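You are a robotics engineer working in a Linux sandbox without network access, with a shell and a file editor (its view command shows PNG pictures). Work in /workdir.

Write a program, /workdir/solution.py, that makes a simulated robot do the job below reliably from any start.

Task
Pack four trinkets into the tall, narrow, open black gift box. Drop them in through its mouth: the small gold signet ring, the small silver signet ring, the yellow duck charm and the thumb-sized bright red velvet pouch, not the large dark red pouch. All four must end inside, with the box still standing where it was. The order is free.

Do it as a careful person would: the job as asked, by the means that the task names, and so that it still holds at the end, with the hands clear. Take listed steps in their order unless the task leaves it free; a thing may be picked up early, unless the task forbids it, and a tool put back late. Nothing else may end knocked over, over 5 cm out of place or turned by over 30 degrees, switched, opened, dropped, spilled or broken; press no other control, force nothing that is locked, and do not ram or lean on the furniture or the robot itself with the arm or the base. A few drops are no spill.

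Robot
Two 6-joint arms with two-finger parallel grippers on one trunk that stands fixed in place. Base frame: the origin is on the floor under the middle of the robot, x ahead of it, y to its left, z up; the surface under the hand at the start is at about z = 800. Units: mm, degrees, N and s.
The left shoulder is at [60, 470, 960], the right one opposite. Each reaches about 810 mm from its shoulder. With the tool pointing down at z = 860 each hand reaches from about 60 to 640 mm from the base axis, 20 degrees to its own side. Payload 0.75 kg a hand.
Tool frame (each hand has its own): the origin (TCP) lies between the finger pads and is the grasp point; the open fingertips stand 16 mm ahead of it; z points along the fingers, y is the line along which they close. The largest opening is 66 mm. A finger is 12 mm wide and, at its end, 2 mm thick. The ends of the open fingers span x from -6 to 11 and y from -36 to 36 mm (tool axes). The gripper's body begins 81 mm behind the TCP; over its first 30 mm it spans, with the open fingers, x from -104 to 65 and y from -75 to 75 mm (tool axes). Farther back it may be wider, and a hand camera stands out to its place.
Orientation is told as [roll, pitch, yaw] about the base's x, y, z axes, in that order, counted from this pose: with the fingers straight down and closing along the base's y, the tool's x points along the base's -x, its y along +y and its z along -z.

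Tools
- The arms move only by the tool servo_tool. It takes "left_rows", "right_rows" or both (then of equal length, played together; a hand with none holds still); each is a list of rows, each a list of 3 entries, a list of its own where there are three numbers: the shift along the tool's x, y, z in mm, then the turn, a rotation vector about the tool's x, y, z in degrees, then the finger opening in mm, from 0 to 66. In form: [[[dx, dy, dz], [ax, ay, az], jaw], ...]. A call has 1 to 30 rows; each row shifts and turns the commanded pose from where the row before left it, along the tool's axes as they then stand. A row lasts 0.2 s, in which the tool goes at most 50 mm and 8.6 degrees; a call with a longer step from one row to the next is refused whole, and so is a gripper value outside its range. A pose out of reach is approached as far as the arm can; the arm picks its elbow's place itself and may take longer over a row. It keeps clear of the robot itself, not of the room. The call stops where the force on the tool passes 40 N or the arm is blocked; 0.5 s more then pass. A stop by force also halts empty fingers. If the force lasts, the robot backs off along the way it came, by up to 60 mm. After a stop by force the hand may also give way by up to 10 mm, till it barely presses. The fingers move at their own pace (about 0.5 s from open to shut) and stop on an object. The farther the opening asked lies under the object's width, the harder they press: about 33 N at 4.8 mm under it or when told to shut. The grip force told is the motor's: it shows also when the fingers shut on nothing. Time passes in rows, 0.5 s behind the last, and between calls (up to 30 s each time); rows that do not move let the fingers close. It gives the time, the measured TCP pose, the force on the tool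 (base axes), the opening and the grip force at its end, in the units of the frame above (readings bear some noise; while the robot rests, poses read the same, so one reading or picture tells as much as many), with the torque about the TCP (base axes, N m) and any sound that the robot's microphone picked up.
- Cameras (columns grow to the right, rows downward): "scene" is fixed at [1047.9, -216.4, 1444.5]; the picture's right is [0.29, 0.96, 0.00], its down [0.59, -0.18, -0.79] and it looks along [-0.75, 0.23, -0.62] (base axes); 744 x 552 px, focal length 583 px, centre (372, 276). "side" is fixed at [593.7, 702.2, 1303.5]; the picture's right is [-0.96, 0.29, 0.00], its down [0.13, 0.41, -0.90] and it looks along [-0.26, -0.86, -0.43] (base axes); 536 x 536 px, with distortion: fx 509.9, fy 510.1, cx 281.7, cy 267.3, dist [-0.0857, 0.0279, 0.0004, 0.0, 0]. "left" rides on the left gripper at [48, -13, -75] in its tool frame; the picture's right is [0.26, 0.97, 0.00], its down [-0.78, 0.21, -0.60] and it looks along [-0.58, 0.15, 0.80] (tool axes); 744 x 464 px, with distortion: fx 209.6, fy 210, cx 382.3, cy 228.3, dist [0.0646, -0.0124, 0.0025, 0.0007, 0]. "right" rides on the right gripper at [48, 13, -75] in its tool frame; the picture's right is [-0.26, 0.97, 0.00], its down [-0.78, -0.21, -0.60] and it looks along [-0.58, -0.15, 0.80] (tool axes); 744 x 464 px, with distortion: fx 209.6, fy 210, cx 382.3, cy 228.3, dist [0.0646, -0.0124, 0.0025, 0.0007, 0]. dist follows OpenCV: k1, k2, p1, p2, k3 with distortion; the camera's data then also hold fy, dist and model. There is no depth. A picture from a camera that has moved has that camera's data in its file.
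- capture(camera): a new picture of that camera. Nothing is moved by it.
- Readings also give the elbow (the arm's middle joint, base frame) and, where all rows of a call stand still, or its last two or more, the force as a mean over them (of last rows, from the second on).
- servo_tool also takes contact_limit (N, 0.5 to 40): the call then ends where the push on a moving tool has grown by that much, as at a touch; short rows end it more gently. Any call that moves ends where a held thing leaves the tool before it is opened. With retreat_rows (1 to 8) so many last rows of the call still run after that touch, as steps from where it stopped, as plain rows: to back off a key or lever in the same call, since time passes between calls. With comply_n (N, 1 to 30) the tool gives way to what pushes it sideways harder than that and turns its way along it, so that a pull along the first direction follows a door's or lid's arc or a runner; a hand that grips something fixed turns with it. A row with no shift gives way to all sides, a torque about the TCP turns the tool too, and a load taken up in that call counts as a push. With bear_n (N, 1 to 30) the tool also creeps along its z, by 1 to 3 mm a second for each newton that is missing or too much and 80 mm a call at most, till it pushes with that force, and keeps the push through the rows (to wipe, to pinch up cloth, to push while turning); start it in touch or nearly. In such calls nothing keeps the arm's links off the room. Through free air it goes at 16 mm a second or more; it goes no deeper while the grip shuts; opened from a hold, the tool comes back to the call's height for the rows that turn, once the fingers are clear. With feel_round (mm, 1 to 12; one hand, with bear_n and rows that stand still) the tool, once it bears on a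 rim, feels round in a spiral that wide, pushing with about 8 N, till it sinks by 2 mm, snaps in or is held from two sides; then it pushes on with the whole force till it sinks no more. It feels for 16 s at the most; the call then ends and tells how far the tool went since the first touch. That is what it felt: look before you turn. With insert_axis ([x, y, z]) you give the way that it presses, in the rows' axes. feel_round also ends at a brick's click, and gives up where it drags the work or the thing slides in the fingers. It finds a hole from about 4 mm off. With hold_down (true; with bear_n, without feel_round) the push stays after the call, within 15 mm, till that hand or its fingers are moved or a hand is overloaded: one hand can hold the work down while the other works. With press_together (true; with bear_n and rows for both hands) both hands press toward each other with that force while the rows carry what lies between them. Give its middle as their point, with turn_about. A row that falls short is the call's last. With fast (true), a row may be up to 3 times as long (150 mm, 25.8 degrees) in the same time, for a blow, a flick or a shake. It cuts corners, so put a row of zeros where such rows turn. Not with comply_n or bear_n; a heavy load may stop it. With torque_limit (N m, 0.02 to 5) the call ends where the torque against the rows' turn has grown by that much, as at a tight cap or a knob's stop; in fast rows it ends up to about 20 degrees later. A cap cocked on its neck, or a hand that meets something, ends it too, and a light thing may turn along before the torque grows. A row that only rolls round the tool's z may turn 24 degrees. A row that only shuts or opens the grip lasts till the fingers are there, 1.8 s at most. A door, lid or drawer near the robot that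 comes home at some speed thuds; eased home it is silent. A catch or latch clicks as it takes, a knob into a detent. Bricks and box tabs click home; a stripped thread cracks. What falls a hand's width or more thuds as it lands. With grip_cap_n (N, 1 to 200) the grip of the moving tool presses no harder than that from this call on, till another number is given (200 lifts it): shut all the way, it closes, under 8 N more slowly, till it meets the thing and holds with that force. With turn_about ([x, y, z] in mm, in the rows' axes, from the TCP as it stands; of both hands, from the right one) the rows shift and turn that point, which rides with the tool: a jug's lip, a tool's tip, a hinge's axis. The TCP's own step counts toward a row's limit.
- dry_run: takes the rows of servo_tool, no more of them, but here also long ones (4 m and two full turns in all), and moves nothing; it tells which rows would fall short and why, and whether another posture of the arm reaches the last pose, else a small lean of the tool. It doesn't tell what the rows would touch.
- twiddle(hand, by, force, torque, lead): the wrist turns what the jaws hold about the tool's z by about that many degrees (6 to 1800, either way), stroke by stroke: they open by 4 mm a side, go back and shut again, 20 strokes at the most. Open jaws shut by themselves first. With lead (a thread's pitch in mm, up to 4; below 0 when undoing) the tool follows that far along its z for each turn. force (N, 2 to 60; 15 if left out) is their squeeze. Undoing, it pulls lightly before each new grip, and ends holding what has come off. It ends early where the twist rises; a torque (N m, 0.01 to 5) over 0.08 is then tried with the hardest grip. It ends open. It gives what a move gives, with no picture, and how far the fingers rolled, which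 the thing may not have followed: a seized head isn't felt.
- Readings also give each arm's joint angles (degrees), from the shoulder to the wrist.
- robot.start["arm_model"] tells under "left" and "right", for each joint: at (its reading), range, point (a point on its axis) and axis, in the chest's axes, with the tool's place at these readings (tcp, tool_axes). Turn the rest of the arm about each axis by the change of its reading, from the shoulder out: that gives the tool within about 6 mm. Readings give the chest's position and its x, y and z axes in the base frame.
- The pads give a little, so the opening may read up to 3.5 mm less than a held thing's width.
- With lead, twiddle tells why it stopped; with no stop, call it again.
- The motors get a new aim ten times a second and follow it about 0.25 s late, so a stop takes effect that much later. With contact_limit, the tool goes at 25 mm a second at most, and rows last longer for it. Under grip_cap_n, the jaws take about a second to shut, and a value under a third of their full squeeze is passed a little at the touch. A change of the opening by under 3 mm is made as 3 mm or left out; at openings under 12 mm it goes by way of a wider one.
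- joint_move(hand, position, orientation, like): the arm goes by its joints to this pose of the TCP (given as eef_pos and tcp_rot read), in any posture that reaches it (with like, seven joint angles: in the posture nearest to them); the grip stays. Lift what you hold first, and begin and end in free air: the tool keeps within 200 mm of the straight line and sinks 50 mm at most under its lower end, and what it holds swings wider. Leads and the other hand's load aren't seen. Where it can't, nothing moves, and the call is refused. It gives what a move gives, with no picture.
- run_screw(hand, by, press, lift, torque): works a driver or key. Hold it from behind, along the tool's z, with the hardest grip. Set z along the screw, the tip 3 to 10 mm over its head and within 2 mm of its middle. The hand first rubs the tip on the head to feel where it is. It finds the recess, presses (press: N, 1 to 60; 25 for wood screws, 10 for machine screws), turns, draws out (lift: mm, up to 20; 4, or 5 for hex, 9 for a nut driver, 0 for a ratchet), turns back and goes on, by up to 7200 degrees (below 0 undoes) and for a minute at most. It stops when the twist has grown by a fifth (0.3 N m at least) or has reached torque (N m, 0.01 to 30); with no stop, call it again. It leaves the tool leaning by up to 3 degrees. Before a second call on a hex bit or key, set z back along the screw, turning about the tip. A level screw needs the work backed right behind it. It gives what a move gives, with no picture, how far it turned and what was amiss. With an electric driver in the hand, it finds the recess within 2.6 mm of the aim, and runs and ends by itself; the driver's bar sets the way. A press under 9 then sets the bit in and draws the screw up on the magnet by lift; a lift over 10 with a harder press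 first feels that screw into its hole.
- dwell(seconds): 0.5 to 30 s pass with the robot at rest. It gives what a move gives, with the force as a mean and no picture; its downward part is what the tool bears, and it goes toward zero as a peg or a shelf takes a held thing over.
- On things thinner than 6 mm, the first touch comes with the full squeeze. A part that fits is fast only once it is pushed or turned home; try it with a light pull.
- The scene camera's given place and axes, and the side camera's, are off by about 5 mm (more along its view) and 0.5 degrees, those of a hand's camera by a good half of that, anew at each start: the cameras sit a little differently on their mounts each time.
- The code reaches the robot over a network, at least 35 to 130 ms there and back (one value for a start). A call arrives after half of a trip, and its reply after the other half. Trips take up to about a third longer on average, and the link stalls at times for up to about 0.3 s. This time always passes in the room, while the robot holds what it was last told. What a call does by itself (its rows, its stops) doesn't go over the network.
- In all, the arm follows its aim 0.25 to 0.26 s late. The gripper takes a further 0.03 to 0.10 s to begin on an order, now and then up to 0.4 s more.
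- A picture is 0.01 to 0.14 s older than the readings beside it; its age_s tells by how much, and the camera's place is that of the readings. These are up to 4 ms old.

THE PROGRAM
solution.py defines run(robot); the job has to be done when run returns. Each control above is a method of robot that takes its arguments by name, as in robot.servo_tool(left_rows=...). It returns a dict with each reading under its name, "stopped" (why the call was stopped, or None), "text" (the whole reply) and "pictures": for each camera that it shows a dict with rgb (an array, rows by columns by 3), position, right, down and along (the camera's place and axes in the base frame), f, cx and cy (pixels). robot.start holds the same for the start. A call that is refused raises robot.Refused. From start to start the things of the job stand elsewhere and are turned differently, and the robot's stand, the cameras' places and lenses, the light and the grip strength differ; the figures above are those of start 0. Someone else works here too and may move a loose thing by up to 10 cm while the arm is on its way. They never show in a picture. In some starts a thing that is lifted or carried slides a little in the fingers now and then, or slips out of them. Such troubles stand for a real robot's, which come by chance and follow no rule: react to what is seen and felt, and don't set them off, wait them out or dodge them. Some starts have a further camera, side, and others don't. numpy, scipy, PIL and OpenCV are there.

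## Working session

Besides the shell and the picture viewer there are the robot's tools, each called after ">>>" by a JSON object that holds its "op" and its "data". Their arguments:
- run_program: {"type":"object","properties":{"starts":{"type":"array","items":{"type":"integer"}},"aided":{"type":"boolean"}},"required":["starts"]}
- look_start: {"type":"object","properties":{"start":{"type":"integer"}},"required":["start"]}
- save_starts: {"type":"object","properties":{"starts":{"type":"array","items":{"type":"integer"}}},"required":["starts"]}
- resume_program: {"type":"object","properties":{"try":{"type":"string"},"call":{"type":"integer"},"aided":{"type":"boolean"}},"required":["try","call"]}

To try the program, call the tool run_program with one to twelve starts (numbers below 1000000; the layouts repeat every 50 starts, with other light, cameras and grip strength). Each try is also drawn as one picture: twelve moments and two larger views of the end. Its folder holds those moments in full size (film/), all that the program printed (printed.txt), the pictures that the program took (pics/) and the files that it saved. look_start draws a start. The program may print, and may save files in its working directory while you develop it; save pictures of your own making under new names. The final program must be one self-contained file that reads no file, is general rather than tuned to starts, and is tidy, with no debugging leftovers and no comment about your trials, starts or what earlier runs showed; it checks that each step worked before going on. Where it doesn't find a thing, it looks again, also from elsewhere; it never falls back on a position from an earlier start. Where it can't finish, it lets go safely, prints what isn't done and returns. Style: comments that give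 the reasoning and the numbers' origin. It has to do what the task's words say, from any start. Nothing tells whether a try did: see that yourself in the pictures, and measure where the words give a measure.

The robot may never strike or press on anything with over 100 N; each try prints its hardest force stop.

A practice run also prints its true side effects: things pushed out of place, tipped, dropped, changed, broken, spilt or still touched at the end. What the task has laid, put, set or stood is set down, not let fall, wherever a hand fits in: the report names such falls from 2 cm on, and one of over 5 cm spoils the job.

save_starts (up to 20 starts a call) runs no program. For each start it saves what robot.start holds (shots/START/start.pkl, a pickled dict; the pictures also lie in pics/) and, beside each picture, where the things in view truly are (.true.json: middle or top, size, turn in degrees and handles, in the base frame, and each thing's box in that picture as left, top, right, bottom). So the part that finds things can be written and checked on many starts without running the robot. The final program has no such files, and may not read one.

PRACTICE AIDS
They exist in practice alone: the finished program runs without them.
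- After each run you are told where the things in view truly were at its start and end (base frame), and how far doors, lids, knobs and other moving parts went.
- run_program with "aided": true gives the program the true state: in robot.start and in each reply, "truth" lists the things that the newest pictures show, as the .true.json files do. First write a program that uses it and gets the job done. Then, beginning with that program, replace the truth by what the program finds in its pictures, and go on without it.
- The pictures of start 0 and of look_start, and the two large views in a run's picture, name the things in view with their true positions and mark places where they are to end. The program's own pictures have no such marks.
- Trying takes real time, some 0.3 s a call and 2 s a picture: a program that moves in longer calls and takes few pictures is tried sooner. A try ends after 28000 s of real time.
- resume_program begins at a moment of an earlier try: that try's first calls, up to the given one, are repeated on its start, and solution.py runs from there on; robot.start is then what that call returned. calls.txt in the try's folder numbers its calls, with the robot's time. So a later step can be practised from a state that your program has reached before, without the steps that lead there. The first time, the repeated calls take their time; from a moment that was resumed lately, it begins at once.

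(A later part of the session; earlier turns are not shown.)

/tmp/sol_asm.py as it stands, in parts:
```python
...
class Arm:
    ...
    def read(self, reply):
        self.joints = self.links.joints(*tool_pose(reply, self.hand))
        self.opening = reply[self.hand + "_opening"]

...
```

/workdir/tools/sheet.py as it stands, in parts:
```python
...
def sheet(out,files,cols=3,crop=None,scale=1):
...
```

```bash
        """The box, if it stands within some 6 mm of spot; a part of it in view will do."""
        filled, framed, seen = np.ravel(self.box_merits(spot[None, :3], spot[3]))
        return self.box_at(spot, 0.0) if filled > 0.88 and framed > 0.5 * seen > 0.15 else None

    def box(self, centre, span, yaws):
        """The best match of the box within span of centre; nearly all of it has to be in view."""
        xs, ys = (np.arange(c - s, c + s + 1.0, 4.0) for c, s in zip(centre, span))
        feet = np.stack(np.meshgrid(xs, ys, TABLE), -1).reshape(-1, 3)
        core = self.pixel(feet[:, None] + BOX_SIZE * UP + 15 * np.r_[np.eye(3), -np.eye(3)])
        feet = feet[in_zone(feet) & (self.share(self.dark & ~self.hidden, core).mean(1) > 0.8)]
        merit, spot = 0.0, None
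        for yaw in yaws if len(feet) else ():
            filled, framed, seen = self.box_merits(feet, yaw)
            merits = filled * framed * (seen > 0.75)
            if merits.max() > merit:
                merit, spot = merits.max(), np.r_[feet[merits.argmax()], yaw]
        return self.box_at(spot, merit) if merit > 0.4 else None

    def box_at(self, spot, merit):
        """The outline's edges: those between a face that looks at the camera and one that doesn't."""
        eye = (self.place - spot[:3]) @ turn([0, 0, spot[3]]) - BOX_SIZE * UP
        edges = [edge for edge in BOX_FRAME if np.abs(edge).sum() == 2 and (edge * eye > BOX_SIZE).sum() == 1]
        points, along = (np.array([(edge + (part + on) * (edge == 0) + UP) * BOX_SIZE for edge in edges
                                   for part in np.linspace(-0.75, 0.75, 6)]) for on in (0, 0.01))
        middle = spot[:3] + BOX_SIZE * UP
        found, normals, pixels = self.dark_edges(
            self.pixel(placed("box", spot, points)), self.pixel(placed("box", spot, along)),
            self.pixel(middle), 2 + 7 * self.scale(middle))
        found &= self.share(self.hidden, pixels, 1.0) < 0.5
        if found.sum() < 10:
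            return None
        return Sighting(spot, merit, points[found], normals[found], pixels[found], 1.8)
'''
s=s.replace('''        self.black = (self.grey < 0.3) & (red < 0.5) & (yellow < 0.5)
''','''        self.dark = self.grey < 0.3
''')
open(p,'w').write(s)
EOF
cat > parts/p8_job.py <<'EOF'


# ---------------------------------------------------------------- the job

class Job:
    def __init__(self, robot):
        self.world = World(robot)
        self.arms = list(self.world.arms.values())
        for camera in self.world.fixed + list(HANDS):
            self.world.look(camera, robot.start["pictures"][camera])

    @property
    def box(self):
        return self.world.belief["box"]

    def pack(self):
        for arm in self.arms:
            arm.park()
            self.world.look(arm.hand)
        for _ in range(10):
            left = [thing for thing in self.world.trinkets if thing.state != "packed"]
            if not left:
                break
            thing = min(left, key=lambda thing: thing.tries)
            thing.tries += 1
            try:
                self.deliver(thing)
            except Setback as setback:
                print(f"{thing.name}: {setback}")
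                for arm in self.arms:
                    self.rise(arm)
        for arm in self.arms:
            arm.park()

    def deliver(self, thing):
        world = self.world
        for camera in world.fixed:
            world.look(camera)
        if thing.state == "lost":
            raise Setback("not found")
        spot = world.spot(thing)
        clutter = world.clutter(spot, world.latest.values())
        plans = []
        for arm in self.arms:
            cost, axes = plan_grip(arm, thing.kind, spot, self.box, clutter)
            if axes is not None:
                load = (spot - grip_place(thing.kind, spot, axes)) @ axes
                plans.append((cost + plan_drop(arm, self.box, load, axes)[0], arm, axes))
        if not plans or min(plan[0] for plan in plans) == np.inf:
            raise Setback("out of reach")
        _, arm, axes = min(plans, key=lambda plan: plan[0])
        for other in self.arms:
            if other is not arm:
                other.park()
        load, axes = self.pick(arm, thing, axes)
        self.drop(arm, thing, load, axes)

    def rise(self, arm):
        place, axes = arm.pose()
        way_out = UP - axes[:, 2]
        missing = TABLE + HOVER + 10 - place[2]
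        if missing > 20:
            arm.go(place + way_out * missing / way_out[2], axes, 15)

    def pick(self, arm, thing, axes):
        world, kind = self.world, thing.kind

        def target(height):
            return grip_place(kind, world.spot(thing), axes, height)

        def offset():
            place = arm.pose()[0]
            return place - target(place[2] - target(0)[2])

        arm.jaw = JAW[kind]
        before = list(world.latest.values())
        arm.go(target(HOVER), axes)
        view = world.look(arm.hand)
        spot = world.spot(thing)
        _, axes = plan_grip(arm, kind, spot, self.box, world.clutter(spot, before + [view]))
        if axes is None:
            raise Setback("no grip")
        for height, leeway in ((105, 8), (50, 5), (15, 3)):
            for _ in range(3):
                arm.go(target(height), axes, 12)
                view = world.look(arm.hand)
                if np.linalg.norm(offset()) < leeway:
                    break
        arm.go(target(-2), axes, 5)
        view = world.look(arm.hand)
        arm.set_jaw(0)
        place, gripped = arm.pose()
        load = (world.spot(thing) - place) @ gripped * [1, 0, 1]
        if not arm.holds():
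            arm.set_jaw(JAW[kind])
            raise Setback("the fingers shut on nothing")
        thing.state = "held"
        self.rise(arm)
        self.check_hold(arm, thing)
        return load, axes

    def check_hold(self, arm, thing):
        if not arm.holds():
            thing.state = "lost"
            arm.set_jaw(JAW[thing.kind])
            raise Setback("it slipped out")

    def drop(self, arm, thing, load, gripped):
        world = self.world
        _, axes = plan_drop(arm, self.box, load, gripped)
        for height in (OVER_RIM, 25, -5):
            arm.go(drop_place(self.box, load, axes, height), axes, 20 if height > 30 else 8)
            self.check_hold(arm, thing)
            world.look(arm.hand)
        arm.set_jaw(arm.opening + 10)
        thing.state = "packed"
        arm.go(drop_place(self.box, load, axes, OVER_RIM), axes, 12)
        world.look(arm.hand)


def run(robot):
    Job(robot).pack()
EOF
cat > dev/hooks.py <<'EOF'


# ======== development hooks (not part of the final file)
import pickle as _pk, time as _time
np.set_printoptions(precision=1, suppress=True, linewidth=220)
_KIND={'signet ring':'ring','duck charm':'duck','velvet bead pouch':'pouch','tall gift box':'box'}
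_LOG=[]; _N=[0]
class _Spy:
    def __init__(s, robot): s._r=robot; s.start=robot.start; s.Refused=robot.Refused; s.truth=robot.start.get('truth')
    def __getattr__(s, name):
        f=getattr(s._r,name)
        def call(**k):
            r=f(**k); _N[0]+=1
            e={a:b for a,b in r.items() if a!='pictures'}
            e['pictures']={c:{a:b for a,b in p.items() if a!='rgb'} for c,p in (r.get('pictures') or {}).items()}
            _LOG.append((name,k,e))
            if r.get('truth'): s.truth=r['truth']
            if name!='capture':
                extra=[l for l in r['text'].split('\n') if not l.startswith(('left_','right_','chest','clock','truth'))]
                if r.get('stopped') or extra: print('   !!',_N[0],name,r.get('stopped'),extra)
            return r
        return call
_look=World.look
def _look2(w,camera,picture=None):
    t0=_time.process_time(); v=_look(w,camera,picture); s=''
    for t in [w.box]+w.trinkets:
        if t.seen_in is v:
            s+=f' {t.name.replace(" ring","")}{w.belief[t.name][:2]}'
            tr=[x for x in (w.robot.truth or []) if _KIND.get(x['name'])==t.kind]
            if tr: s+='e%.1f'%min(apart(x['centre'],w.spot(t)) for x in tr)
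    print(f' look {_N[0]:3d} {camera:5s} {_time.process_time()-t0:.1f}s',s)
    return v
World.look=_look2
_go=Arm.go
def _go2(a,place,axes,*r,**k):
    ok=_go(a,place,axes,*r,**k); p,R=a.pose(); e=_LOG[-1][2]
    print(f' go   {_N[0]:3d} {a.hand:5s} to',place,'err',p-place,'tip %.1f'%((PAD@R.T)[:,2].min()+p[2]-800),'q',a.joints.round(),'sag',a.sag,'F',np.round(e[a.hand+'_wrist_force']),'op',a.opening)
    return ok
Arm.go=_go2
_sj=Arm.set_jaw
def _sj2(a,j):
    _sj(a,j); e=_LOG[-1][2]; p,R=a.pose(); print(f' jaw  {_N[0]:3d} {a.hand} {j:.1f} ->',a.opening,e[a.hand+'_gripper_force'],'at',p,'t',e['clock'])
Arm.set_jaw=_sj2
_pg=plan_grip
def plan_grip(arm,kind,*r,**k):
    t0=_time.process_time(); c,ax=_pg(arm,kind,*r,**k)
    print(f' plan_grip {arm.hand} {kind} cost {c:.1f}', '' if ax is None else 'yaw %.0f lean %.0f'%(np.degrees(np.arctan2(-ax[0,1],ax[1,1])),np.degrees(np.arcsin(-ax[2,0]))),f'{_time.process_time()-t0:.1f}s'); return c,ax
_pd=plan_drop
def plan_drop(arm,*r,**k):
    c,ax=_pd(arm,*r,**k)
    print(f' plan_drop {arm.hand} cost {c:.1f}', '' if ax is None else 'yaw %.0f lean %.0f'%(np.degrees(np.arctan2(-ax[0,1],ax[1,1])),np.degrees(np.arcsin(-ax[2,0])))); return c,ax
_run=run
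def run(robot):
    try: _run(_Spy(robot))
    finally:
        st={a:b for a,b in robot.start.items()}
        _pk.dump((st,_LOG),open('log.pkl','wb'))
EOF
cat > tools/asm.py <<'EOF'
import glob,types,sys
def source(dev=False): return ''.join(open(f).read() for f in sorted(glob.glob('/workdir/parts/p*.py')))+(open('/workdir/dev/hooks.py').read() if dev else '')
def module(dev=False):
    open('/tmp/sol_asm.py','w').write(source(dev))
    m=types.ModuleType('sol'); m.__file__='/tmp/sol_asm.py'; exec(compile(source(dev),'/tmp/sol_asm.py','exec'),m.__dict__); return m
if __name__=='__main__': open('/workdir/solution.py','w').write(source('dev' in sys.argv))
EOF
cat > tools/t_start.py <<'EOF'
import sys,time,pickle,glob,json; sys.path[:0]=['/workdir/tools']
import numpy as np, asm; S=asm.module()
np.set_printoptions(precision=1,suppress=True,linewidth=200)
KIND={'signet ring':'ring','duck charm':'duck','velvet bead pouch':'pouch','tall gift box':'box'}
def truth(s):
    th={}
    for f in glob.glob(f'/workdir/shots/{s}/pics/*.true.json'):
        for t in json.load(open(f))['things']:
            if t['name'] in KIND: th[tuple(t['centre'])]=t
    return list(th.values())
class R:
    def __init__(s,n): s.start=pickle.load(open(f'/workdir/shots/{n}/start.pkl','rb'))
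if __name__=='__main__':
  for s in (map(int,sys.argv[1:]) if sys.argv[1:] else range(40)):
    t0=time.time(); j=S.Job(R(s)); w=j.world; T=truth(s); msg=''
    for t in [w.box]+w.trinkets:
        if t.state=='lost': msg+=f' {t.name} LOST'; continue
        msg+=' %s %.0f(%s)'%(t.name[:5],min(S.apart(x['centre'],w.spot(t)) for x in T if KIND[x['name']]==t.kind),t.seen_in.camera[:2])
    print(s,'%.1fs'%(time.time()-t0),msg,w.belief['left'][:6],w.belief['right'][:6])
EOF
python3 tools/t_start.py
```

```text
0 1.5s  box 1(ri) first 3(ri) secon 4(sc) duck 2(le) pouch 2(ri) [ 0.5  0.1  0.4  1.3  0.7 -1.6] [ 0.8  0.4 -0.1 -3.  -1.  -5.8]
1 1.4s  box 10(ri) first 13(le) secon 404(sc) duck 13(le) pouch 10(ri) [-0.1 -0.5 -0.1  0.4 -1.1 -1.5] [-0.1 -1.  -0.9  2.1 -0.6  3.3]
2 1.3s  box 4(le) first 4(le) secon 4(ri) duck 4(le) pouch 3(ri) [ 0.2 -0.3  0.1  2.5  1.1 -1.8] [ 0.7 -0.7 -0.8 -1.5 -0.7  0.3]
3 1.2s  box 4(ri) first 4(le) secon 6(le) duck 6(sc) pouch 4(ri) [ 0.  -0.5  0.2 -0.5 -0.3 -0.9] [-0.   0.3 -0.1  0.4 -0.8 -1. ]
4 1.3s  box 1(ri) first 2(si) secon 1(ri) duck 1(le) pouch 1(ri) [ 0.2  0.   0.  -1.7  0.2  0.5] [ 0.3  0.2 -0.4 -0.5 -1.6 -1.7]
5 1.3s  box 1(ri) first 1(si) secon 2(le) duck 2(le) pouch 2(ri) [-0.2 -0.  -0.1  0.4 -0.1  1.6] [ 1.2 -0.3 -0.6 -0.3 -1.3 -2.8]
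6 1.2s  box 5(si) first 6(ri) secon 5(si) duck 5(le) pouch 5(ri) [-0.   0.   0.1 -0.4  0.1  0. ] [-0.2 -0.1  0.1  1.1  0.3  1.1]
7 1.3s  box 5(si) first 6(ri) secon 5(ri) duck 4(le) pouch 6(ri) [ 1.2 -0.2  0.3 -2.9  0.9 -1.3] [-0.4  0.1  0.5 -0.8 -0.4 -1.7]
8 1.3s  box 6(si) first 7(ri) secon 7(ri) duck 5(le) pouch 6(ri) [-0.1 -0.1 -0.  -3.2  0.2  1.1] [-0.4 -0.1  0.  -0.9  0.5  2.8]
9 1.4s  box 2(le) first 2(ri) secon 3(ri) duck 2(le) pouch 3(ri) [-0.7 -0.2 -0.4 -0.  -0.6  1.4] [ 0.5  0.  -0.4 -3.8 -0.8 -1.1]
10 1.3s  box 6(ri) first 7(ri) secon 6(ri) duck 5(le) pouch 7(ri) [ 0.3 -0.1  0.4 -0.8  1.5 -1.3] [ 0.  -0.4 -0.4 -0.2  0.8  2.3]
11 1.3s  box 6(le) first 6(ri) secon 5(ri) duck 7(le) pouch 6(si) [-0.7  0.3  0.  -0.6  0.1 -0.6] [ 0.2  0.2 -0.4 -1.3 -0.6 -0.3]
12 1.2s  box 2(ri) first 2(le) secon 1(ri) duck 1(le) pouch 2(ri) [ 0.4 -0.4 -0.2 -1.4  0.6 -3. ] [ 0.9  0.1  0.1  0.9 -0.8  1.3]
13 1.3s  box 2(si) first 2(le) secon 4(le) duck 3(le) pouch 2(ri) [-0.1 -0.2  0.2 -0.9  1.1  0.9] [ 0.1  0.1  0.1  0.7 -0.  -0.2]
14 1.2s  box 2(ri) first 2(ri) secon 4(ri) duck 2(le) pouch 1(ri) [ 0.3  0.1  0.1 -0.7  0.1 -1. ] [-0.  -0.5 -0.3  1.3 -0.8 -2.6]
15 1.4s  box 5(le) first 3(ri) secon 4(ri) duck 4(le) pouch 4(ri) [ 0.2  0.  -0.1 -1.8 -1.  -1.5] [ 0.1  0.2  0.2  0.3  0.3 -0.3]
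16 1.3s  box 5(si) first 2(ri) secon 4(le) duck 4(le) pouch 4(ri) [-0.2 -0.2 -0.6  0.4 -1.  -1.1] [-0.3 -0.1  0.3 -1.8  1.2  0.9]
17 1.2s  box 2(le) first 3(ri) secon 2(le) duck 1(le) pouch 2(ri) [-0.7 -0.2 -0.1  1.4 -0.3  0.8] [ 0.1 -0.2 -0.7  0.3 -1.2 -0. ]
18 1.1s  box 18(le) first 7(ri) secon 292(sc) duck 5(le) pouch 5(ri) [ 0.5  0.   0.1 -3.8  0.5 -4. ] [ 0.3  0.5  0.2 -2.  -0.3 -0.8]
19 1.1s  box 3(si) first 3(le) secon 5(ri) duck 3(si) pouch 5(ri) [ 0.9 -0.2 -0.  -0.8 -0.3 -3. ] [-0.2 -0.3 -0.2 -1.5  0.4  0.6]
20 1.1s  box 5(ri) first 4(ri) secon 5(ri) duck 4(le) pouch 6(ri) [-0.3  0.1 -0.   1.2  0.2 -0.6] [ 1.7  0.2 -0.2 -3.1 -0.4 -3.7]
21 1.1s  box 3(si) first 1(le) secon 3(ri) duck 2(le) pouch 3(ri) [ 0.4 -0.4 -0.3 -3.2 -0.   0.1] [ 0.3  0.2  0.2  0.1  0.1 -2.7]
22 1.2s  box 10(ri) first 10(ri) secon 10(ri) duck 11(si) pouch 4(ri) [ 0.8 -0.3  0.3  0.4 -0.1 -1.9] [-0.3  0.5 -0.1 -3.4 -0.5 -4.4]
23 1.1s  box 3(si) first 2(ri) secon 5(ri) duck 2(le) pouch 3(ri) [ 0.  -0.1 -0.2  1.6  0.   1.5] [ 0.1 -0.4 -0.4  2.8 -0.3 -3.2]
24 1.2s  box 1(si) first 4(le) secon 1(ri) duck 3(le) pouch 1(ri) [-0.4  0.2  0.3 -0.1  0.7  1.9] [ 0.5  0.   0.1  1.2  0.3 -0.8]
25 1.2s  box 3(si) first 3(ri) secon 2(le) duck 2(le) pouch 3(ri) [ 0.6  0.   0.1 -1.   0.3  1.5] [ 0.4 -0.1  0.3  2.1  1.5 -3. ]
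26 1.1s  box 3(ri) first 5(le) secon 1(si) duck 5(le) pouch 4(si) [ 0.5 -0.  -0.3  2.5 -0.3 -0.3] [-0.1  0.   0.2  0.1  0.6  1. ]
27 1.2s  box 3(ri) first 3(ri) secon 3(ri) duck 3(le) pouch 1(ri) [-0.3  0.3  0.1  1.6  0.6  2.7] [-0.  -0.8 -0.5  1.4  0.3  2.8]
28 1.2s  box 3(si) first 2(ri) secon 3(ri) duck 6(le) pouch 3(si) [-0.6 -0.3 -0.5  0.2 -0.3  3. ] [ 0.4 -0.3 -0.1  0.4  0.4 -2.1]
29 1.3s  box 5(ri) first 5(si) secon 4(ri) duck 5(le) pouch 4(ri) [ 0.4 -0.1  0.2 -5.5  0.3 -2.1] [ 0.6 -0.2 -0.1 -1.7  0.5 -2. ]
30 1.2s  box 2(ri) first 3(ri) secon 4(ri) duck 0(le) pouch 2(ri) [-0.5  0.2 -0.4  2.6 -1.6 -1.4] [-0.2 -0.2 -0.6  3.  -1.3 -3.7]
31 1.3s  box 2(le) first 3(ri) secon 3(ri) duck 4(le) pouch 5(si) [-0.1 -0.1 -0.1 -0.6 -0.4 -1.5] [ 0.1 -0.5 -0.4  2.3 -0.   1.5]
32 1.2s  box 3(si) first 5(ri) secon 1(sc) duck 2(le) pouch 5(ri) [-0.2 -0.3 -0.4 -1.8 -0.2  0.4] [ 0.2  0.1  0.5 -0.4  1.5 -2.5]
33 1.2s  box 1(si) first 3(ri) secon 3(ri) duck 4(le) pouch 2(ri) [ 0.3  0.  -0.1  0.1  0.5  1. ] [-0.7 -0.1  0.1  0.6  0.9 -1.1]
34 1.2s  box 5(ri) first 6(le) secon 4(ri) duck 5(le) pouch 4(si) [-0.6  0.2 -0.   0.7 -0.1  0.7] [-0.4 -0.   0.5 -3.1  1.3 -0.4]
35 1.2s  box 6(ri) first 5(ri) secon 7(ri) duck 4(le) pouch 7(ri) [ 0.3 -0.3 -0.7  1.7 -0.9 -0.4] [-0.3 -0.2  0.2 -0.2  0.6  3.6]
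36 1.2s  box 3(ri) first 0(ri) secon 4(si) duck 3(le) pouch 5(ri) [-0.1 -0.   0.4 -0.7 -0.4 -2.2] [-0.6 -0.  -0.2  4.2 -0.6  1.4]
37 1.2s  box 5(ri) first 8(si) secon 7(si) duck 6(le) pouch 6(ri) [-0.1  0.2  0.3 -0.9  0.3 -0. ] [ 0.3  0.   0.2 -0.3  0.4 -0.4]
38 1.3s  box 4(ri) first 6(ri) secon 7(ri) duck 4(le) pouch 4(le) [-0.8 -0.  -0.4  2.4 -0.5  1.6] [-0.5 -0.4  0.1  2.7  0.7 -3.7]
39 1.2s  box 3(ri) first 4(le) secon 2(ri) duck 4(le) pouch 3(ri) [-0.1 -0.2 -0.5  0.3 -0.8 -0.7] [ 0.4  0.  -0.5  1.6 -1.2  1.5]
```

```bash
cd /workdir && python3 tools/asm.py dev && python3 -c "import ast;ast.parse(open('solution.py').read())"
```

```text
(no output)
```

>>> {"op": "run_program", "data": {"starts": [0], "aided": true}}

```text
start 0: the program ran to its end; ended at 176 s after 106 calls; force stops 0; side effects: none; picture: runs/007_start0/film.png
truly, at the start (base frame, mm): signet ring middle [417.0, 185.0, 803.0], turned 95.0 degrees; tall gift box middle [405.0, 30.0, 838.0], turned -58.0 degrees; signet ring middle [465.0, -209.0, 803.0], turned 43.0 degrees; duck charm middle [613.0, 49.0, 817.0], turned -46.0 degrees; velvet bead pouch middle [661.0, -159.0, 818.0], turned -69.0 degrees
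truly, at the end (base frame, mm): signet ring middle [405.0, 26.0, 807.0], turned 89.0 degrees; tall gift box middle [405.0, 29.0, 838.0], turned -58.0 degrees; signet ring middle [409.0, 53.0, 814.0], turned -115.0 degrees; duck charm middle [412.0, 10.0, 810.0], turned -35.0 degrees; velvet bead pouch middle [388.0, 32.0, 824.0], turned -87.0 degrees; big satin scrunchie middle [400.0, -550.0, 815.0], turned -90.0 degrees; wing earring card middle [449.0, 604.0, 801.0], turned -90.0 degrees; blue jar lid middle [615.0, 365.0, 867.0], turned -90.0 degrees; white jar lid middle [615.0, 440.0, 867.0], turned -90.0 degrees; red jar lid middle [615.0, 290.0, 867.0], turned -90.0 degrees; small satin scrunchie middle [400.0, -680.0, 814.0], turned -90.0 degrees; blue bead jar middle [615.0, 365.0, 835.0], turned -90.0 degrees; white bead jar middle [615.0, 440.0, 835.0], turned -90.0 degrees; red bead jar middle [615.0, 290.0, 835.0], turned -90.0 degrees
truly, parts that move: wide shallow drawer slides from 0 (shut) to 360 (open) mm: 0 at the start, 0 to 0 on the way, 0 at the end; tare key slides from 0 (shut) to 2 (open) mm: -0 at the start, -0 to -0 on the way, -0 at the end; spray bottle trigger turns from 0 (shut) to 20 (open) degrees: -0 at the start, -0 to -0 on the way, -0 at the end; embosser lever turns from 0 (shut) to 45 (open) degrees: -0 at the start, -0 to -0 on the way, -0 at the end; counter plus key slides from 0 (shut) to 2 (open) mm: -0 at the start, -0 to -0 on the way, -0 at the end
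 err [ 0.7  0.9 -0.3] tip 22.8 q [25. 63. 45.  7. 37.  0.] sag [ 0.  -1.5 -0.5 -0.   0.   0.3] F [-14.  -8.   4.] op 50.2
 look  91 right 0.1s 
   !! 92 servo_tool None ["right joints allow a turn about the tool's z of: [170.0, -170.0]"]
 go    92 right to [ 661.2 -160.8  823.2] err [ 0.6 -0.1  0.8] tip 6.8 q [25. 66. 43.  7. 37.  1.] sag [ 0.  -1.7 -0.   0.2 -0.4 -0.3] F [-24. -11.   3.] op 50.2
 look  93 right 0.1s  pouch[ 662.  -160.3]e1.6
   !! 94 servo_tool None ["right joints allow a turn about the tool's z of: [170.0, -170.0]"]
 jaw   94 right 0.0 -> 20.7 12.3 at [ 661.7 -159.4  823.1] t 151.7
   !! 95 servo_tool None ["right joints allow a turn about the tool's z of: [170.0, -170.0]"]
 go    95 right to [ 624.5 -181.3  960. ] err [-0.4  0.2 -4. ] tip 138.8 q [25. 47. 52.  7. 47.  1.] sag [-0.  -1.9 -0.3  0.3 -0.2 -0.7] F [22.  9. -2.] op 20.7
 plan_drop right cost 0.6 yaw 60 lean 19
   !! 96 servo_tool None ["right joints allow a turn about the tool's z of: [170.0, -170.0]"]
 go    96 right to [405.6  30.1 957.5] err [ 0.1 -1.5  4.2] tip 144.2 q [53. 52. 37.  6. 72. -1.] sag [ 0.2 -1.3 -0.7 -0.  -0.2  0.3] F [-12. -17.  -5.] op 20.7
 look  97 right 0.0s  box[405.   28.7]e0.3
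   !! 98 servo_tool None ["right joints allow a turn about the tool's z of: [170.0, -170.0]"]
 go    98 right to [405.8  30.1 917.5] err [-0.2  2.3  2.2] tip 102.2 q [53. 53. 43.  6. 65. -0.] sag [ 0.1 -1.3 -0.3 -0.1 -0.1  0.4] F [3. 4. 6.] op 20.7
 look  99 right 0.0s  box[405.   28.7]e0.3
   !! 100 servo_tool None ["right joints allow a turn about the tool's z of: [170.0, -170.0]"]
 go   100 right to [405.8  30.1 887.5] err [-0.2  0.3 -1.1] tip 68.9 q [53. 55. 47.  6. 61.  1.] sag [-0.1 -1.5 -0.1  0.2 -0.3 -0.3] F [2. 2. 5.] op 20.7
 look 101 right 0.0s  box[405.   28.7]e0.3
   !! 102 servo_tool None ["right joints allow a turn about the tool's z of: [170.0, -170.0]"]
 jaw  102 right 30.7 -> 30.8 0.1 at [405.8  30.1 884.1] t 166.9
   !! 103 servo_tool None ["right joints allow a turn about the tool's z of: [170.0, -170.0]"]
 go   103 right to [405.8  30.1 957.5] err [-0.6 -0.6 -5.6] tip 134.4 q [53. 53. 38.  6. 72.  0.] sag [ 0.  -1.7 -0.6 -0.1  0.1 -0.1] F [ 4.  7. -6.] op 30.8
 look 104 right 0.1s  box[405.   28.6]e0.4
   !! 105 servo_tool None ["right joints allow a turn about the tool's z of: [170.0, -180.0]"]
 go   105 right to [ 250. -370. 1080.] err [-4.  -5.6  7.6] tip 271.4 q [ 25. -18. 101.   4.  96.   5.] sag [ 0.7  0.6 -0.8  0.1 -0.1  0.4] F [10.  6.  7.] op 30.8
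```

```bash
cd /workdir && grep -v 'joints allow' runs/007_start0/printed.txt | cut -c1-200; ls runs/007_start0/pics | head -80 | tr '\n' ' '
```

```text
 look   0 scene 0.6s  box[418.3  35.4]e14.3 first[433.4 188.1]e16.7 second[ 471.  -204.6]e7.5 duck[624.4  51. ]e11.6 pouch[ 668.4 -156.8]e7.7
 look   0 side  0.2s  box[408.5  31.6]e3.9 first[421.3 184.7]e4.3 duck[614.9  48.2]e2.0 pouch[ 662.  -158.5]e1.1
 look   0 left  0.2s  duck[614.8  47.3]e2.5
 look   0 right 0.3s  box[406.   30.1]e1.0 first[419.  183.2]e2.7 pouch[ 659.1 -160.2]e2.2
 go     1 left  to [ 250.  370. 1080.] err [-0.  -1.7  0.6] tip 264.5 q [-28. -16. 101.  -2.  94.   2.] sag [-0.1  0.3 -0.1  0.5  0.5  0.1] F [10. -7.  7.] op 66.0
 look   3 left  0.3s 
 go     4 right to [ 250. -370. 1080.] err [-1.  -0.4  0.8] tip 264.7 q [ 27. -17. 102.   3.  96.   5.] sag [ 0.2  0.7 -0.3 -0.3  0.4  0.2] F [8. 6. 8.] op 66.0
 look   6 right 0.3s  duck[612.6  45.3]e3.7 pouch[ 659.4 -161.5]e3.0
 look   7 scene 0.3s  box[406.1  28.4]e1.9 first[419.  181.8]e3.8 second[ 463.2 -211.4]e3.0 duck[613.2  45.9]e3.1 pouch[ 659.9 -161.2]e2.5
 look   8 side  0.2s  box[405.5  28.4]e1.7 first[418.3 181.9]e3.3 duck[612.7  45.7]e3.3 pouch[ 659.8 -161.2]e2.5
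 plan_grip left ring cost 0.0 yaw -40 lean -1 0.1s
 plan_drop left cost 0.1 yaw -50 lean 7
 plan_grip right ring cost inf  0.1s
 go     9 left  to [421.5 179.3 966. ] err [ -0.8   4.5 -15.1] tip 134.9 q [-39.  35.  66.  -1.  81.   2.] sag [-0.1 -1.2 -0.7 -0.1  0.2  0. ] F [-14.  12.  -1.] op 42.0
 look  10 left  0.3s  first[415.  183.8]e2.3 duck[610.   47.2]e3.5
 plan_grip left ring cost 0.0 yaw -40 lean -1 0.1s
 go    11 left  to [417.9 181.4 921. ] err [ 2.2 -0.7  1.1] tip 106.1 q [-39.  35.  72.  -2.  73.   2.] sag [-0.2 -1.6  0.2 -0.1 -0.3  0. ] F [ 16. -14.  -0.] op 42.0
 look  12 left  0.3s  first[415.3 184.2]e1.9 duck[610.2  47.5]e3.2
 go    13 left  to [417.8 182.1 866. ] err [-0.4  0.5 -0.5] tip 49.5 q [-38.  38.  78.  -2.  63.   3.] sag [-0.3 -1.5 -0.1  0.  -0.1 -0.3] F [ 4. -2.  5.] op 42.0
 look  14 left  0.3s  first[415.  184.8]e2.0 duck[609.8  48.1]e3.3
 go    15 left  to [417.3 182.8 831. ] err [ 0.8 -0.3 -0.1] tip 14.9 q [-38.  42.  80.  -2.  57.   3.] sag [-0.2 -1.7  0.2 -0.1 -0.4 -0.2] F [2. 0. 5.] op 42.0
 look  16 left  0.2s  first[414.9 185. ]e2.1 duck[609.7  48.2]e3.4
 go    17 left  to [417.  183.1 814. ] err [ 0.  -0.8  2. ] tip -0.0 q [-38.  43.  81.  -2.  55.   3.] sag [-0.3 -1.6  0.5  0.2 -0.8 -0.1] F [ 3. -1.  8.] op 42.0
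 look  18 left  0.2s  duck[609.6  48.3]e3.5
 jaw   19 left 0.0 -> 21.6 16.3 at [418.3 184.  815.5] t 29.3
 go    20 left  to [418.9 183.4 960. ] err [-3.6 -0.8 -3.7] tip 140.2 q [-39.  32.  71.  -2.  76.   3.] sag [ 0.2 -1.3 -0.7 -0.   0.1  0.1] F [  1.  -0. -10.] op 21.3
 plan_drop left cost 0.0 yaw -50 lean 3
 go    21 left  to [403.5  29.4 956.4] err [ 3.   0.8 -0.1] tip 139.9 q [-51.  53.  34.  -2.  87.  -0.] sag [-0.2 -1.8  0.2  0.2 -0.4 -0.2] F [-18.  23.  -8.] op 21.3
 look  22 left  0.2s  box[402.4  30.1]e2.6 pouch[ 657.  -159.2]e4.0
 go    23 left  to [403.9  28.3 916.4] err [-1.5 -1.5 -2. ] tip 98.0 q [-52.  54.  42.  -1.  79.  -1.] sag [ 0.2 -1.7 -0.3 -0.2  0.2  0.1] F [-10.  12.  -1.] op 21.3
 look  24 left  0.2s  box[402.5  29.3]e2.6 pouch[ 657.5 -159.8]e3.6
 go    25 left  to [404.   27.5 886.4] err [ 0.6 -0.1  3.5] tip 73.5 q [-52.  55.  44.  -2.  76.  -0.] sag [ 0.1 -1.6  0.2 -0.2 -0.2 -0.1] F [ 3. -3.  6.] op 21.3
 look  26 left  0.2s  box[402.7  29. ]e2.5 pouch[ 658.  -160.2]e3.2
 jaw   27 left 31.3 -> 31.5 0.2 at [405.   28.7 885.7] t 43.4
 go    28 left  to [404.3  27.1 956.4] err [ 0.1 -0.2 -3.8] tip 136.2 q [-52.  55.  33.  -2.  88.  -1.] sag [ 0.1 -2.2  0.5 -0.2 -0.4  0.4] F [-1.  2. -8.] op 31.5
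 look  29 left  0.2s  box[402.7  28.9]e2.5 pouch[ 658.2 -160.3]e3.1
 look  30 scene 0.2s  box[402.7  28.9]e2.6 second[ 461.3 -211.3]e4.4 duck[611.5  46.5]e2.9 pouch[ 658.4 -160.5]e3.0
 look  31 side  0.2s  box[402.6  28.9]e2.7 duck[611.4  46.5]e3.0 pouch[ 658.6 -160.6]e2.9
 plan_grip left ring cost inf  0.1s
 plan_grip right ring cost 0.0 yaw 40 lean -1 0.1s
 plan_drop right cost 0.5 yaw 60 lean 15
 go    32 left  to [ 250.  370. 1080.] err [-3.   3.6  3.1] tip 266.9 q [-27. -19. 103.  -2.  92.   3.] sag [-0.7 -0.2 -0.3  0.2  0.2 -0.7] F [10. -6.  6.] op 31.5
 go    34 right to [ 464.5 -208.8  966. ] err [ -1.5   2.8 -12.7] tip 137.3 q [32. 39. 59.  3. 84. -2.] sag [-0.4 -1.1 -0.8  0.3  0.2 -0.5] F [-16. -12.  -4.] op 42.0
 look  35 right 0.3s  second[ 463.4 -211.1]e2.6 pouch[ 660.5 -160.5]e1.6
 plan_grip right ring cost 0.0 yaw 40 lean -1 0.1s
 go    36 right to [ 466.3 -208.7  921. ] err [ 2.6 -1.3  0.9] tip 105.9 q [31. 40. 64.  4. 77. -2.] sag [ 0.1 -1.3 -0.3 -0.2 -0.1 -0. ] F [3. 2. 7.] op 42.0
 look  37 right 0.2s  second[ 463.4 -211.2]e2.7 pouch[ 660.7 -160.6]e1.7
 go    38 right to [ 465.9 -209.   866. ] err [1.1 0.  0.4] tip 50.4 q [31. 44. 69.  3. 69. -2.] sag [ 0.2 -1.5  0.1 -0.2 -0.4  0.6] F [3. 2. 6.] op 42.0
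 look  39 right 0.2s  second[ 463.5 -211. ]e2.5
 go    40 right to [ 465.8 -209.1  831. ] err [-0.8  0.6  0.1] tip 15.1 q [32. 46. 72.  3. 63. -1.] sag [ 0.  -1.3 -0.2 -0.  -0.1  0.2] F [3. 2. 6.] op 42.0
 look  41 right 0.2s  second[ 463.7 -210.8]e2.2
 go    42 right to [ 465.9 -209.   814. ] err [0.2 0.2 3. ] tip 1.0 q [32. 48. 72.  4. 61. -2.] sag [ 0.  -0.9 -0.3 -0.2 -0.2  0.4] F [ 2.  1. 13.] op 41.8
 look  43 right 0.2s  second[ 463.7 -210.9]e2.3
 jaw   44 right 0.0 -> 21.1 16.3 at [ 463.4 -203.6  816.4] t 69.9
 go    45 right to [ 464.5 -203.5  960. ] err [ 1.4 -3.4 -7.3] tip 136.7 q [32. 39. 60.  3. 83. -1.] sag [ 0.2 -1.4 -0.8  0.5  0.3 -0.2] F [ 3.  1. -7.] op 21.1
 plan_drop right cost 0.6 yaw 60 lean 15
 go    46 right to [404.7  29.6 957.3] err [-2.3  2.   2.3] tip 142.3 q [54. 57. 28.  6. 80.  0.] sag [ 0.2 -1.6 -0.2 -0.3 -0.2  0.1] F [-16. -22.  -5.] op 21.1
 look  47 right 0.1s  box[404.8  29. ]e1.0
 go    48 right to [405.1  29.6 917.3] err [-1.1 -1.4 -8.6] tip 91.4 q [54. 57. 38.  5. 72.  0.] sag [ 0.1 -1.8 -1.3  0.   0.6  0.1] F [ 8. 11.  4.] op 21.1
 look  49 right 0.0s  box[404.9  29. ]e1.0
 go    50 right to [405.2  29.6 887.3] err [0.1 2.2 9.3] tip 79.3 q [54. 57. 39.  5. 68.  0.] sag [-0.  -1.3 -0.4 -0.  -0.   0.2] F [2. 5. 6.] op 21.1
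 look  51 right 0.1s  box[405.  29.]e1.0
 jaw   52 right 31.1 -> 31.2 0.2 at [405.4  31.4 894.3] t 84.2
 go    53 right to [405.3  29.6 957.3] err [-0.1 -1.3 -7. ] tip 133.0 q [53. 57. 30.  5. 79.  1.] sag [-0.  -1.3 -1.8  0.1  0.9 -0.1] F [-0. -1. -8.] op 31.2
 look  54 right 0.1s  box[405.1  29. ]e1.0
 look  55 scene 0.1s  box[405.1  29.1]e0.9 duck[614.   47.1]e2.2 pouch[ 661.8 -160.1]e1.4
 look  56 side  0.0s  box[405.1  29.1]e0.9 duck[613.9  47.1]e2.1 pouch[ 661.8 -160. ]e1.3
 plan_grip left duck cost 2.5 yaw -40 lean 39 0.1s
 plan_drop left cost 0.6 yaw -50 lean 15
 plan_grip right duck cost inf  0.1s
 go    57 right to [ 250. -370. 1080.] err [-2.7 -1.   9.3] tip 273.1 q [ 26. -18. 100.   4.  96.   5.] sag [-0.1  0.4 -1.2  0.1  0.6  0.1] F [9. 6. 6.] op 31.2
 go    59 left  to [571.1  83.  968. ] err [  0.5   0.4 -17.7] tip 133.1 q [-36.  47.  55.  -5.  40.   7.] sag [-0.2 -1.4 -0.4  0.1 -0.3 -0.3] F [-17.  13.  -1.] op 42.5
 look  60 left  0.1s  duck[613.5  47.2]e1.9
 plan_grip left duck cost 2.5 yaw -40 lean 39 0.1s
 go    61 left  to [582.9  72.8 923. ] err [ 0.1 -2.7  0.4] tip 106.4 q [-37.  51.  54.  -5.  35.   7.] sag [ 0.  -1.8  0.3  0.2 -0.7  0. ] F [-15.  12.   1.] op 42.5
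 look  62 left  0.1s  duck[613.5  47.2]e1.9
 go    63 left  to [597.8  60.3 868. ] err [-0.3  2.4 -1.5] tip 49.5 q [-36.  59.  51.  -5.  30.   8.] sag [-0.1 -1.6 -0.4  0.2 -0.3 -0.2] F [-19.  14.   2.] op 42.5
 look  64 left  0.1s  duck[613.5  47.1]e1.9
 go    65 left  to [607.4  52.3 833. ] err [-1.1 -0.2  0.1] tip 16.1 q [-36.  65.  46.  -6.  29.   8.] sag [-0.1 -1.3 -0.8  0.6 -0.  -0.4] F [-20.  14.   4.] op 42.5
 look  66 left  0.1s  duck[613.5  47.2]e1.9
 go    67 left  to [612.   48.5 816. ] err [ 0.9 -1.5  5.6] tip 4.6 q [-37.  68.  42.  -5.  29.   7.] sag [ 0.1 -1.  -0.6 -0.2 -0.1  0.3] F [-22.  14.   5.] op 42.5
 look  68 left  0.1s  duck[613.5  47.2]e1.9
 jaw   69 left 0.0 -> 14.3 15.8 at [614.7  45.3 822.6] t 111.3
 go    70 left  to [576.2  77.1 960. ] err [-0.   0.6 -8.3] tip 134.8 q [-37.  47.  55.  -4.  37.   6.] sag [ 0.1 -1.7 -0.6 -0.7 -0.1  0.9] F [ 20. -15.  -2.] op 14.3
 plan_drop left cost 0.6 yaw -50 lean 15
 go    71 left  to [409.4  23.4 957.3] err [ 0.7  0.2 -0.3] tip 139.7 q [-52.  44.  52.  -2.  68.   0.] sag [-0.2 -1.8 -0.4 -0.1 -0.3 -0.1] F [ 1. -1. -9.] op 14.3
 look  72 left  0.0s  box[404.2  28.9]e1.4
 go    73 left  to [408.9  23.3 917.3] err [ 1.2 -4.1  5.6] tip 105.5 q [-52.  46.  56.  -1.  61.  -1.] sag [-0.1 -2.   0.8  0.1 -0.6 -0.2] F [ 3. -3.  7.] op 14.3
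 look  74 left  0.0s  box[404.3  28.8]e1.4
 go    75 left  to [409.   23.2 887.3] err [-0.4  1.7 -0.4] tip 69.6 q [-52.  47.  61.  -1.  55.  -1.] sag [-0.1 -1.4 -0.4  0.1  0.4 -0.2] F [ 2. -3.  6.] op 14.3
 look  76 left  0.1s  box[404.4  28.8]e1.4 pouch[ 661.4 -160.2]e1.3
 jaw   77 left 24.3 -> 24.2 0.0 at [407.5  26.7 883.5] t 125.2
 go    78 left  to [409.1  23.2 957.3] err [-1.1  0.5 -3.1] tip 136.9 q [-52.  45.  51.  -1.  68.  -1.] sag [-0.  -1.7 -0.3  0.  -0.  -0.1] F [ 0.  1. -8.] op 24.2
 look  79 left  0.1s  box[404.6  28.7]e0.5 pouch[ 661.6 -160.3]e1.4
 look  80 scene 0.0s  box[404.6  28.7]e0.5 pouch[ 661.7 -160.4]e1.5
 look  81 side  0.0s  box[404.6  28.6]e0.5 pouch[ 661.8 -160.4]e1.6
 plan_grip left pouch cost inf  0.1s
 plan_grip right pouch cost 2.0 yaw 30 lean 35 0.1s
 plan_drop right cost 0.6 yaw 60 lean 19
 go    82 left  to [ 250.  370. 1080.] err [-2.6  0.8  6. ] tip 269.8 q [-28. -18. 102.  -2.  93.   2.] sag [-0.  -0.1 -0.3  0.2  0.2 -0. ] F [10. -7.  6.] op 24.2
 go    84 right to [ 619.5 -184.8  975.2] err [ -4.3   3.9 -20.2] tip 137.7 q [26. 47. 52.  6. 49.  1.] sag [-0.3 -1.3 -0.3  0.4 -0.5 -0.4] F [-20.  -8.  -2.] op 50.2
 look  85 right 0.1s  pouch[ 661.9 -160.4]e1.7
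 plan_grip right pouch cost 2.0 yaw 30 lean 35 0.1s
 go    86 right to [ 631.9 -177.7  930.2] err [ 2.1 -1.5 -0.3] tip 112.7 q [25. 51. 51.  7. 44. -0.] sag [ 0.  -1.5 -0.1  0.  -0.4  0.1] F [-15.  -6.   0.] op 50.2
 look  87 right 0.1s  pouch[ 662.  -160.4]e1.7
 go    88 right to [ 647.  -169.   875.2] err [-1.2 -1.4 -2.4] tip 55.6 q [25. 58. 49.  8. 39.  0.] sag [ 0.1 -1.3 -0.7 -0.2 -0.1  0.3] F [-20. -10.   2.] op 50.2
 look  89 right 0.1s  pouch[ 662.  -160.4]e1.7
 go    90 right to [ 656.6 -163.5  840.2] err [ 0.7  0.9 -0.3] tip 22.8 q [25. 63. 45.  7. 37.  0.] sag [ 0.  -1.5 -0.5 -0.   0.   0.3] F [-14.  -8.   4.] op 50.2
 look  91 right 0.1s 
 go    92 right to [ 661.2 -160.8  823.2] err [ 0.6 -0.1  0.8] tip 6.8 q [25. 66. 43.  7. 37.  1.] sag [ 0.  -1.7 -0.   0.2 -0.4 -0.3] F [-24. -11.   3.] op 50.2
 look  93 right 0.1s  pouch[ 662.  -160.3]e1.6
 jaw   94 right 0.0 -> 20.7 12.3 at [ 661.7 -159.4  823.1] t 151.7
 go    95 right to [ 624.5 -181.3  960. ] err [-0.4  0.2 -4. ] tip 138.8 q [25. 47. 52.  7. 47.  1.] sag [-0.  -1.9 -0.3  0.3 -0.2 -0.7] F [22.  9. -2.] op 20.7
 plan_drop right cost 0.6 yaw 60 lean 19
 go    96 right to [405.6  30.1 957.5] err [ 0.1 -1.5  4.2] tip 144.2 q [53. 52. 37.  6. 72. -1.] sag [ 0.2 -1.3 -0.7 -0.  -0.2  0.3] F [-12. -17.  -5.] op 20.7
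 look  97 right 0.0s  box[405.   28.7]e0.3
 go    98 right to [405.8  30.1 917.5] err [-0.2  2.3  2.2] tip 102.2 q [53. 53. 43.  6. 65. -0.] sag [ 0.1 -1.3 -0.3 -0.1 -0.1  0.4] F [3. 4. 6.] op 20.7
 look  99 right 0.0s  box[405.   28.7]e0.3
 go   100 right to [405.8  30.1 887.5] err [-0.2  0.3 -1.1] tip 68.9 q [53. 55. 47.  6. 61.  1.] sag [-0.1 -1.5 -0.1  0.2 -0.3 -0.3] F [2. 2. 5.] op 20.7
 look 101 right 0.0s  box[405.   28.7]e0.3
 jaw  102 right 30.7 -> 30.8 0.1 at [405.8  30.1 884.1] t 166.9
 go   103 right to [405.8  30.1 957.5] err [-0.6 -0.6 -5.6] tip 134.4 q [53. 53. 38.  6. 72.  0.] sag [ 0.  -1.7 -0.6 -0.1  0.1 -0.1] F [ 4.  7. -6.] op 30.8
 look 104 right 0.1s  box[405.   28.6]e0.4
 go   105 right to [ 250. -370. 1080.] err [-4.  -5.6  7.6] tip 271.4 q [ 25. -18. 101.   4.  96.   5.] sag [ 0.7  0.6 -0.8  0.1 -0.1  0.4] F [10.  6.  7.] op 30.8
000_left.json 000_left.png 000_right.json 000_right.png 000_scene.json 000_scene.png 000_side.json 000_side.png 004_left.json 004_left.png 008_right.json 008_right.png 009_scene.json 009_scene.png 010_side.json 010_side.png 012_left.json 012_left.png 015_left.json 015_left.png 017_left.json 017_left.png 019_left.json 019_left.png 022_left.json 022_left.png 028_left.json 028_left.png 030_left.json 030_left.png 033_left.json 033_left.png 036_left.json 036_left.png 037_scene.json 037_scene.png 038_side.json 038_side.png 043_right.json 043_right.png 046_right.json 046_right.png 048_right.json 048_right.png 050_right.json 050_right.png 053_right.json 053_right.png 059_right.json 059_right.png 061_right.json 061_right.png 063_right.json 063_right.png 067_right.json 067_right.png 068_scene.json 068_scene.png 069_side.json 069_side.png 075_left.json 075_left.png 077_left.json 077_left.png 079_left.json 079_left.png 082_left.json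 082_left.png 084_left.json 084_left.png 090_left.json 090_left.png 092_left.json 092_left.png 094_left.json 094_left.png 098_left.json 098_left.png 099_scene.json 099_scene.png 
```

View /workdir/runs/007_start0/film.png

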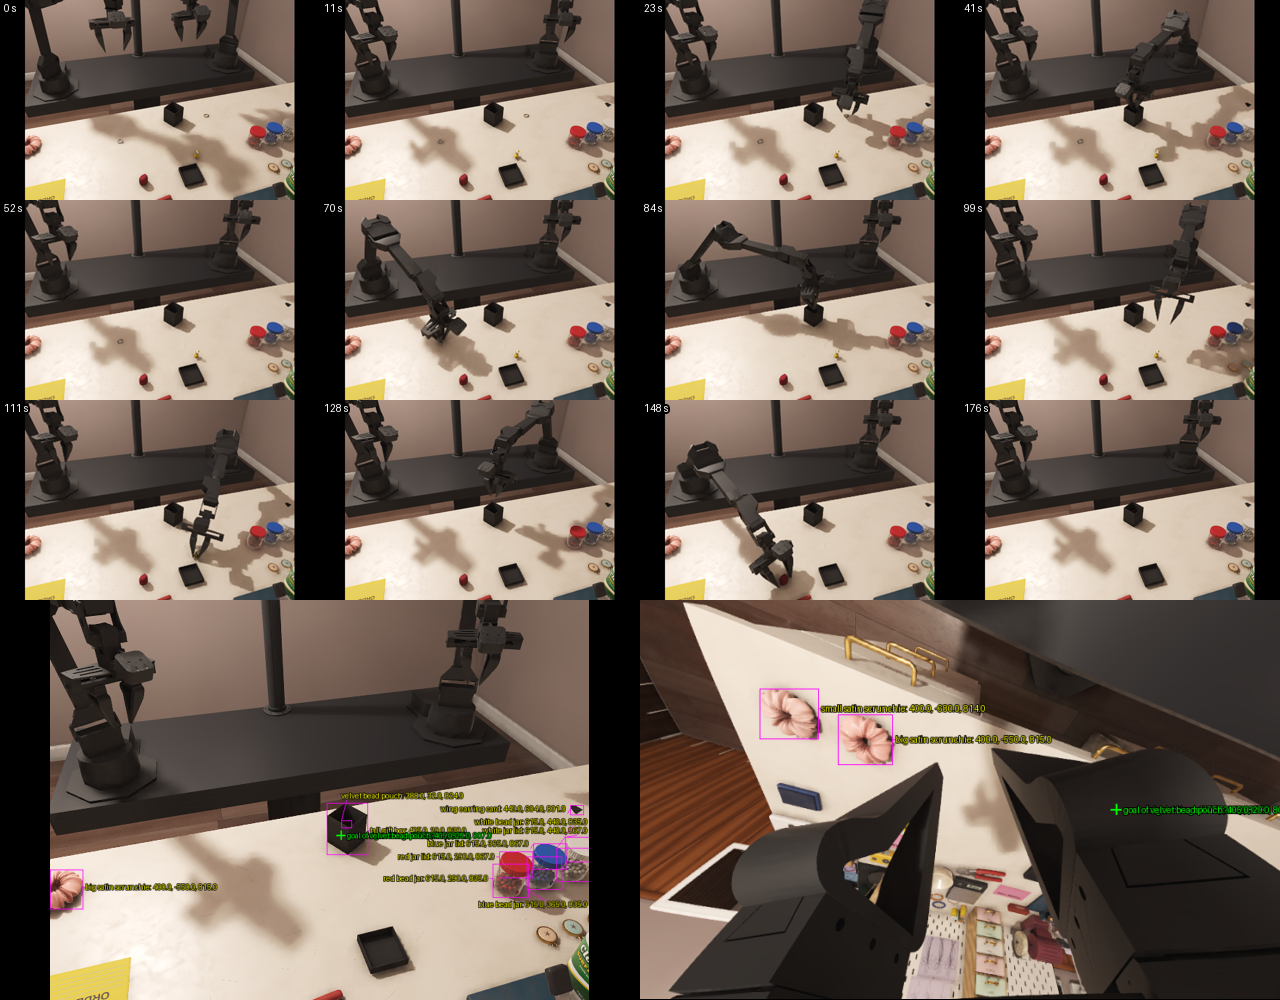

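```bash
cd /workdir && P=runs/007_start0/pics; ls $P/*.png | tail -12 | xargs -n1 basename | tr '\n' ' '; python3 - <<'EOF'
import sys,glob; sys.path.insert(0,'tools'); from sheet import sheet
P='runs/007_start0/pics/'
fs=sorted(glob.glob(P+'*.png'))
import os
pick=['019_left','022_left','033_left','036_left','053_right','063_right','067_right','084_left','094_left','098_left']
sheet('view/a.jpg',[P+p+'.png' for p in pick]+fs[-6:-4]+fs[-2:]+[fs[-7]],cols=4,crop=(190,20,570,330))
EOF
```

```text
098_left.png 099_scene.png 100_side.png 105_right.png 107_right.png 109_right.png 111_right.png 114_right.png 119_right.png 121_right.png 123_right.png 127_right.png 
```

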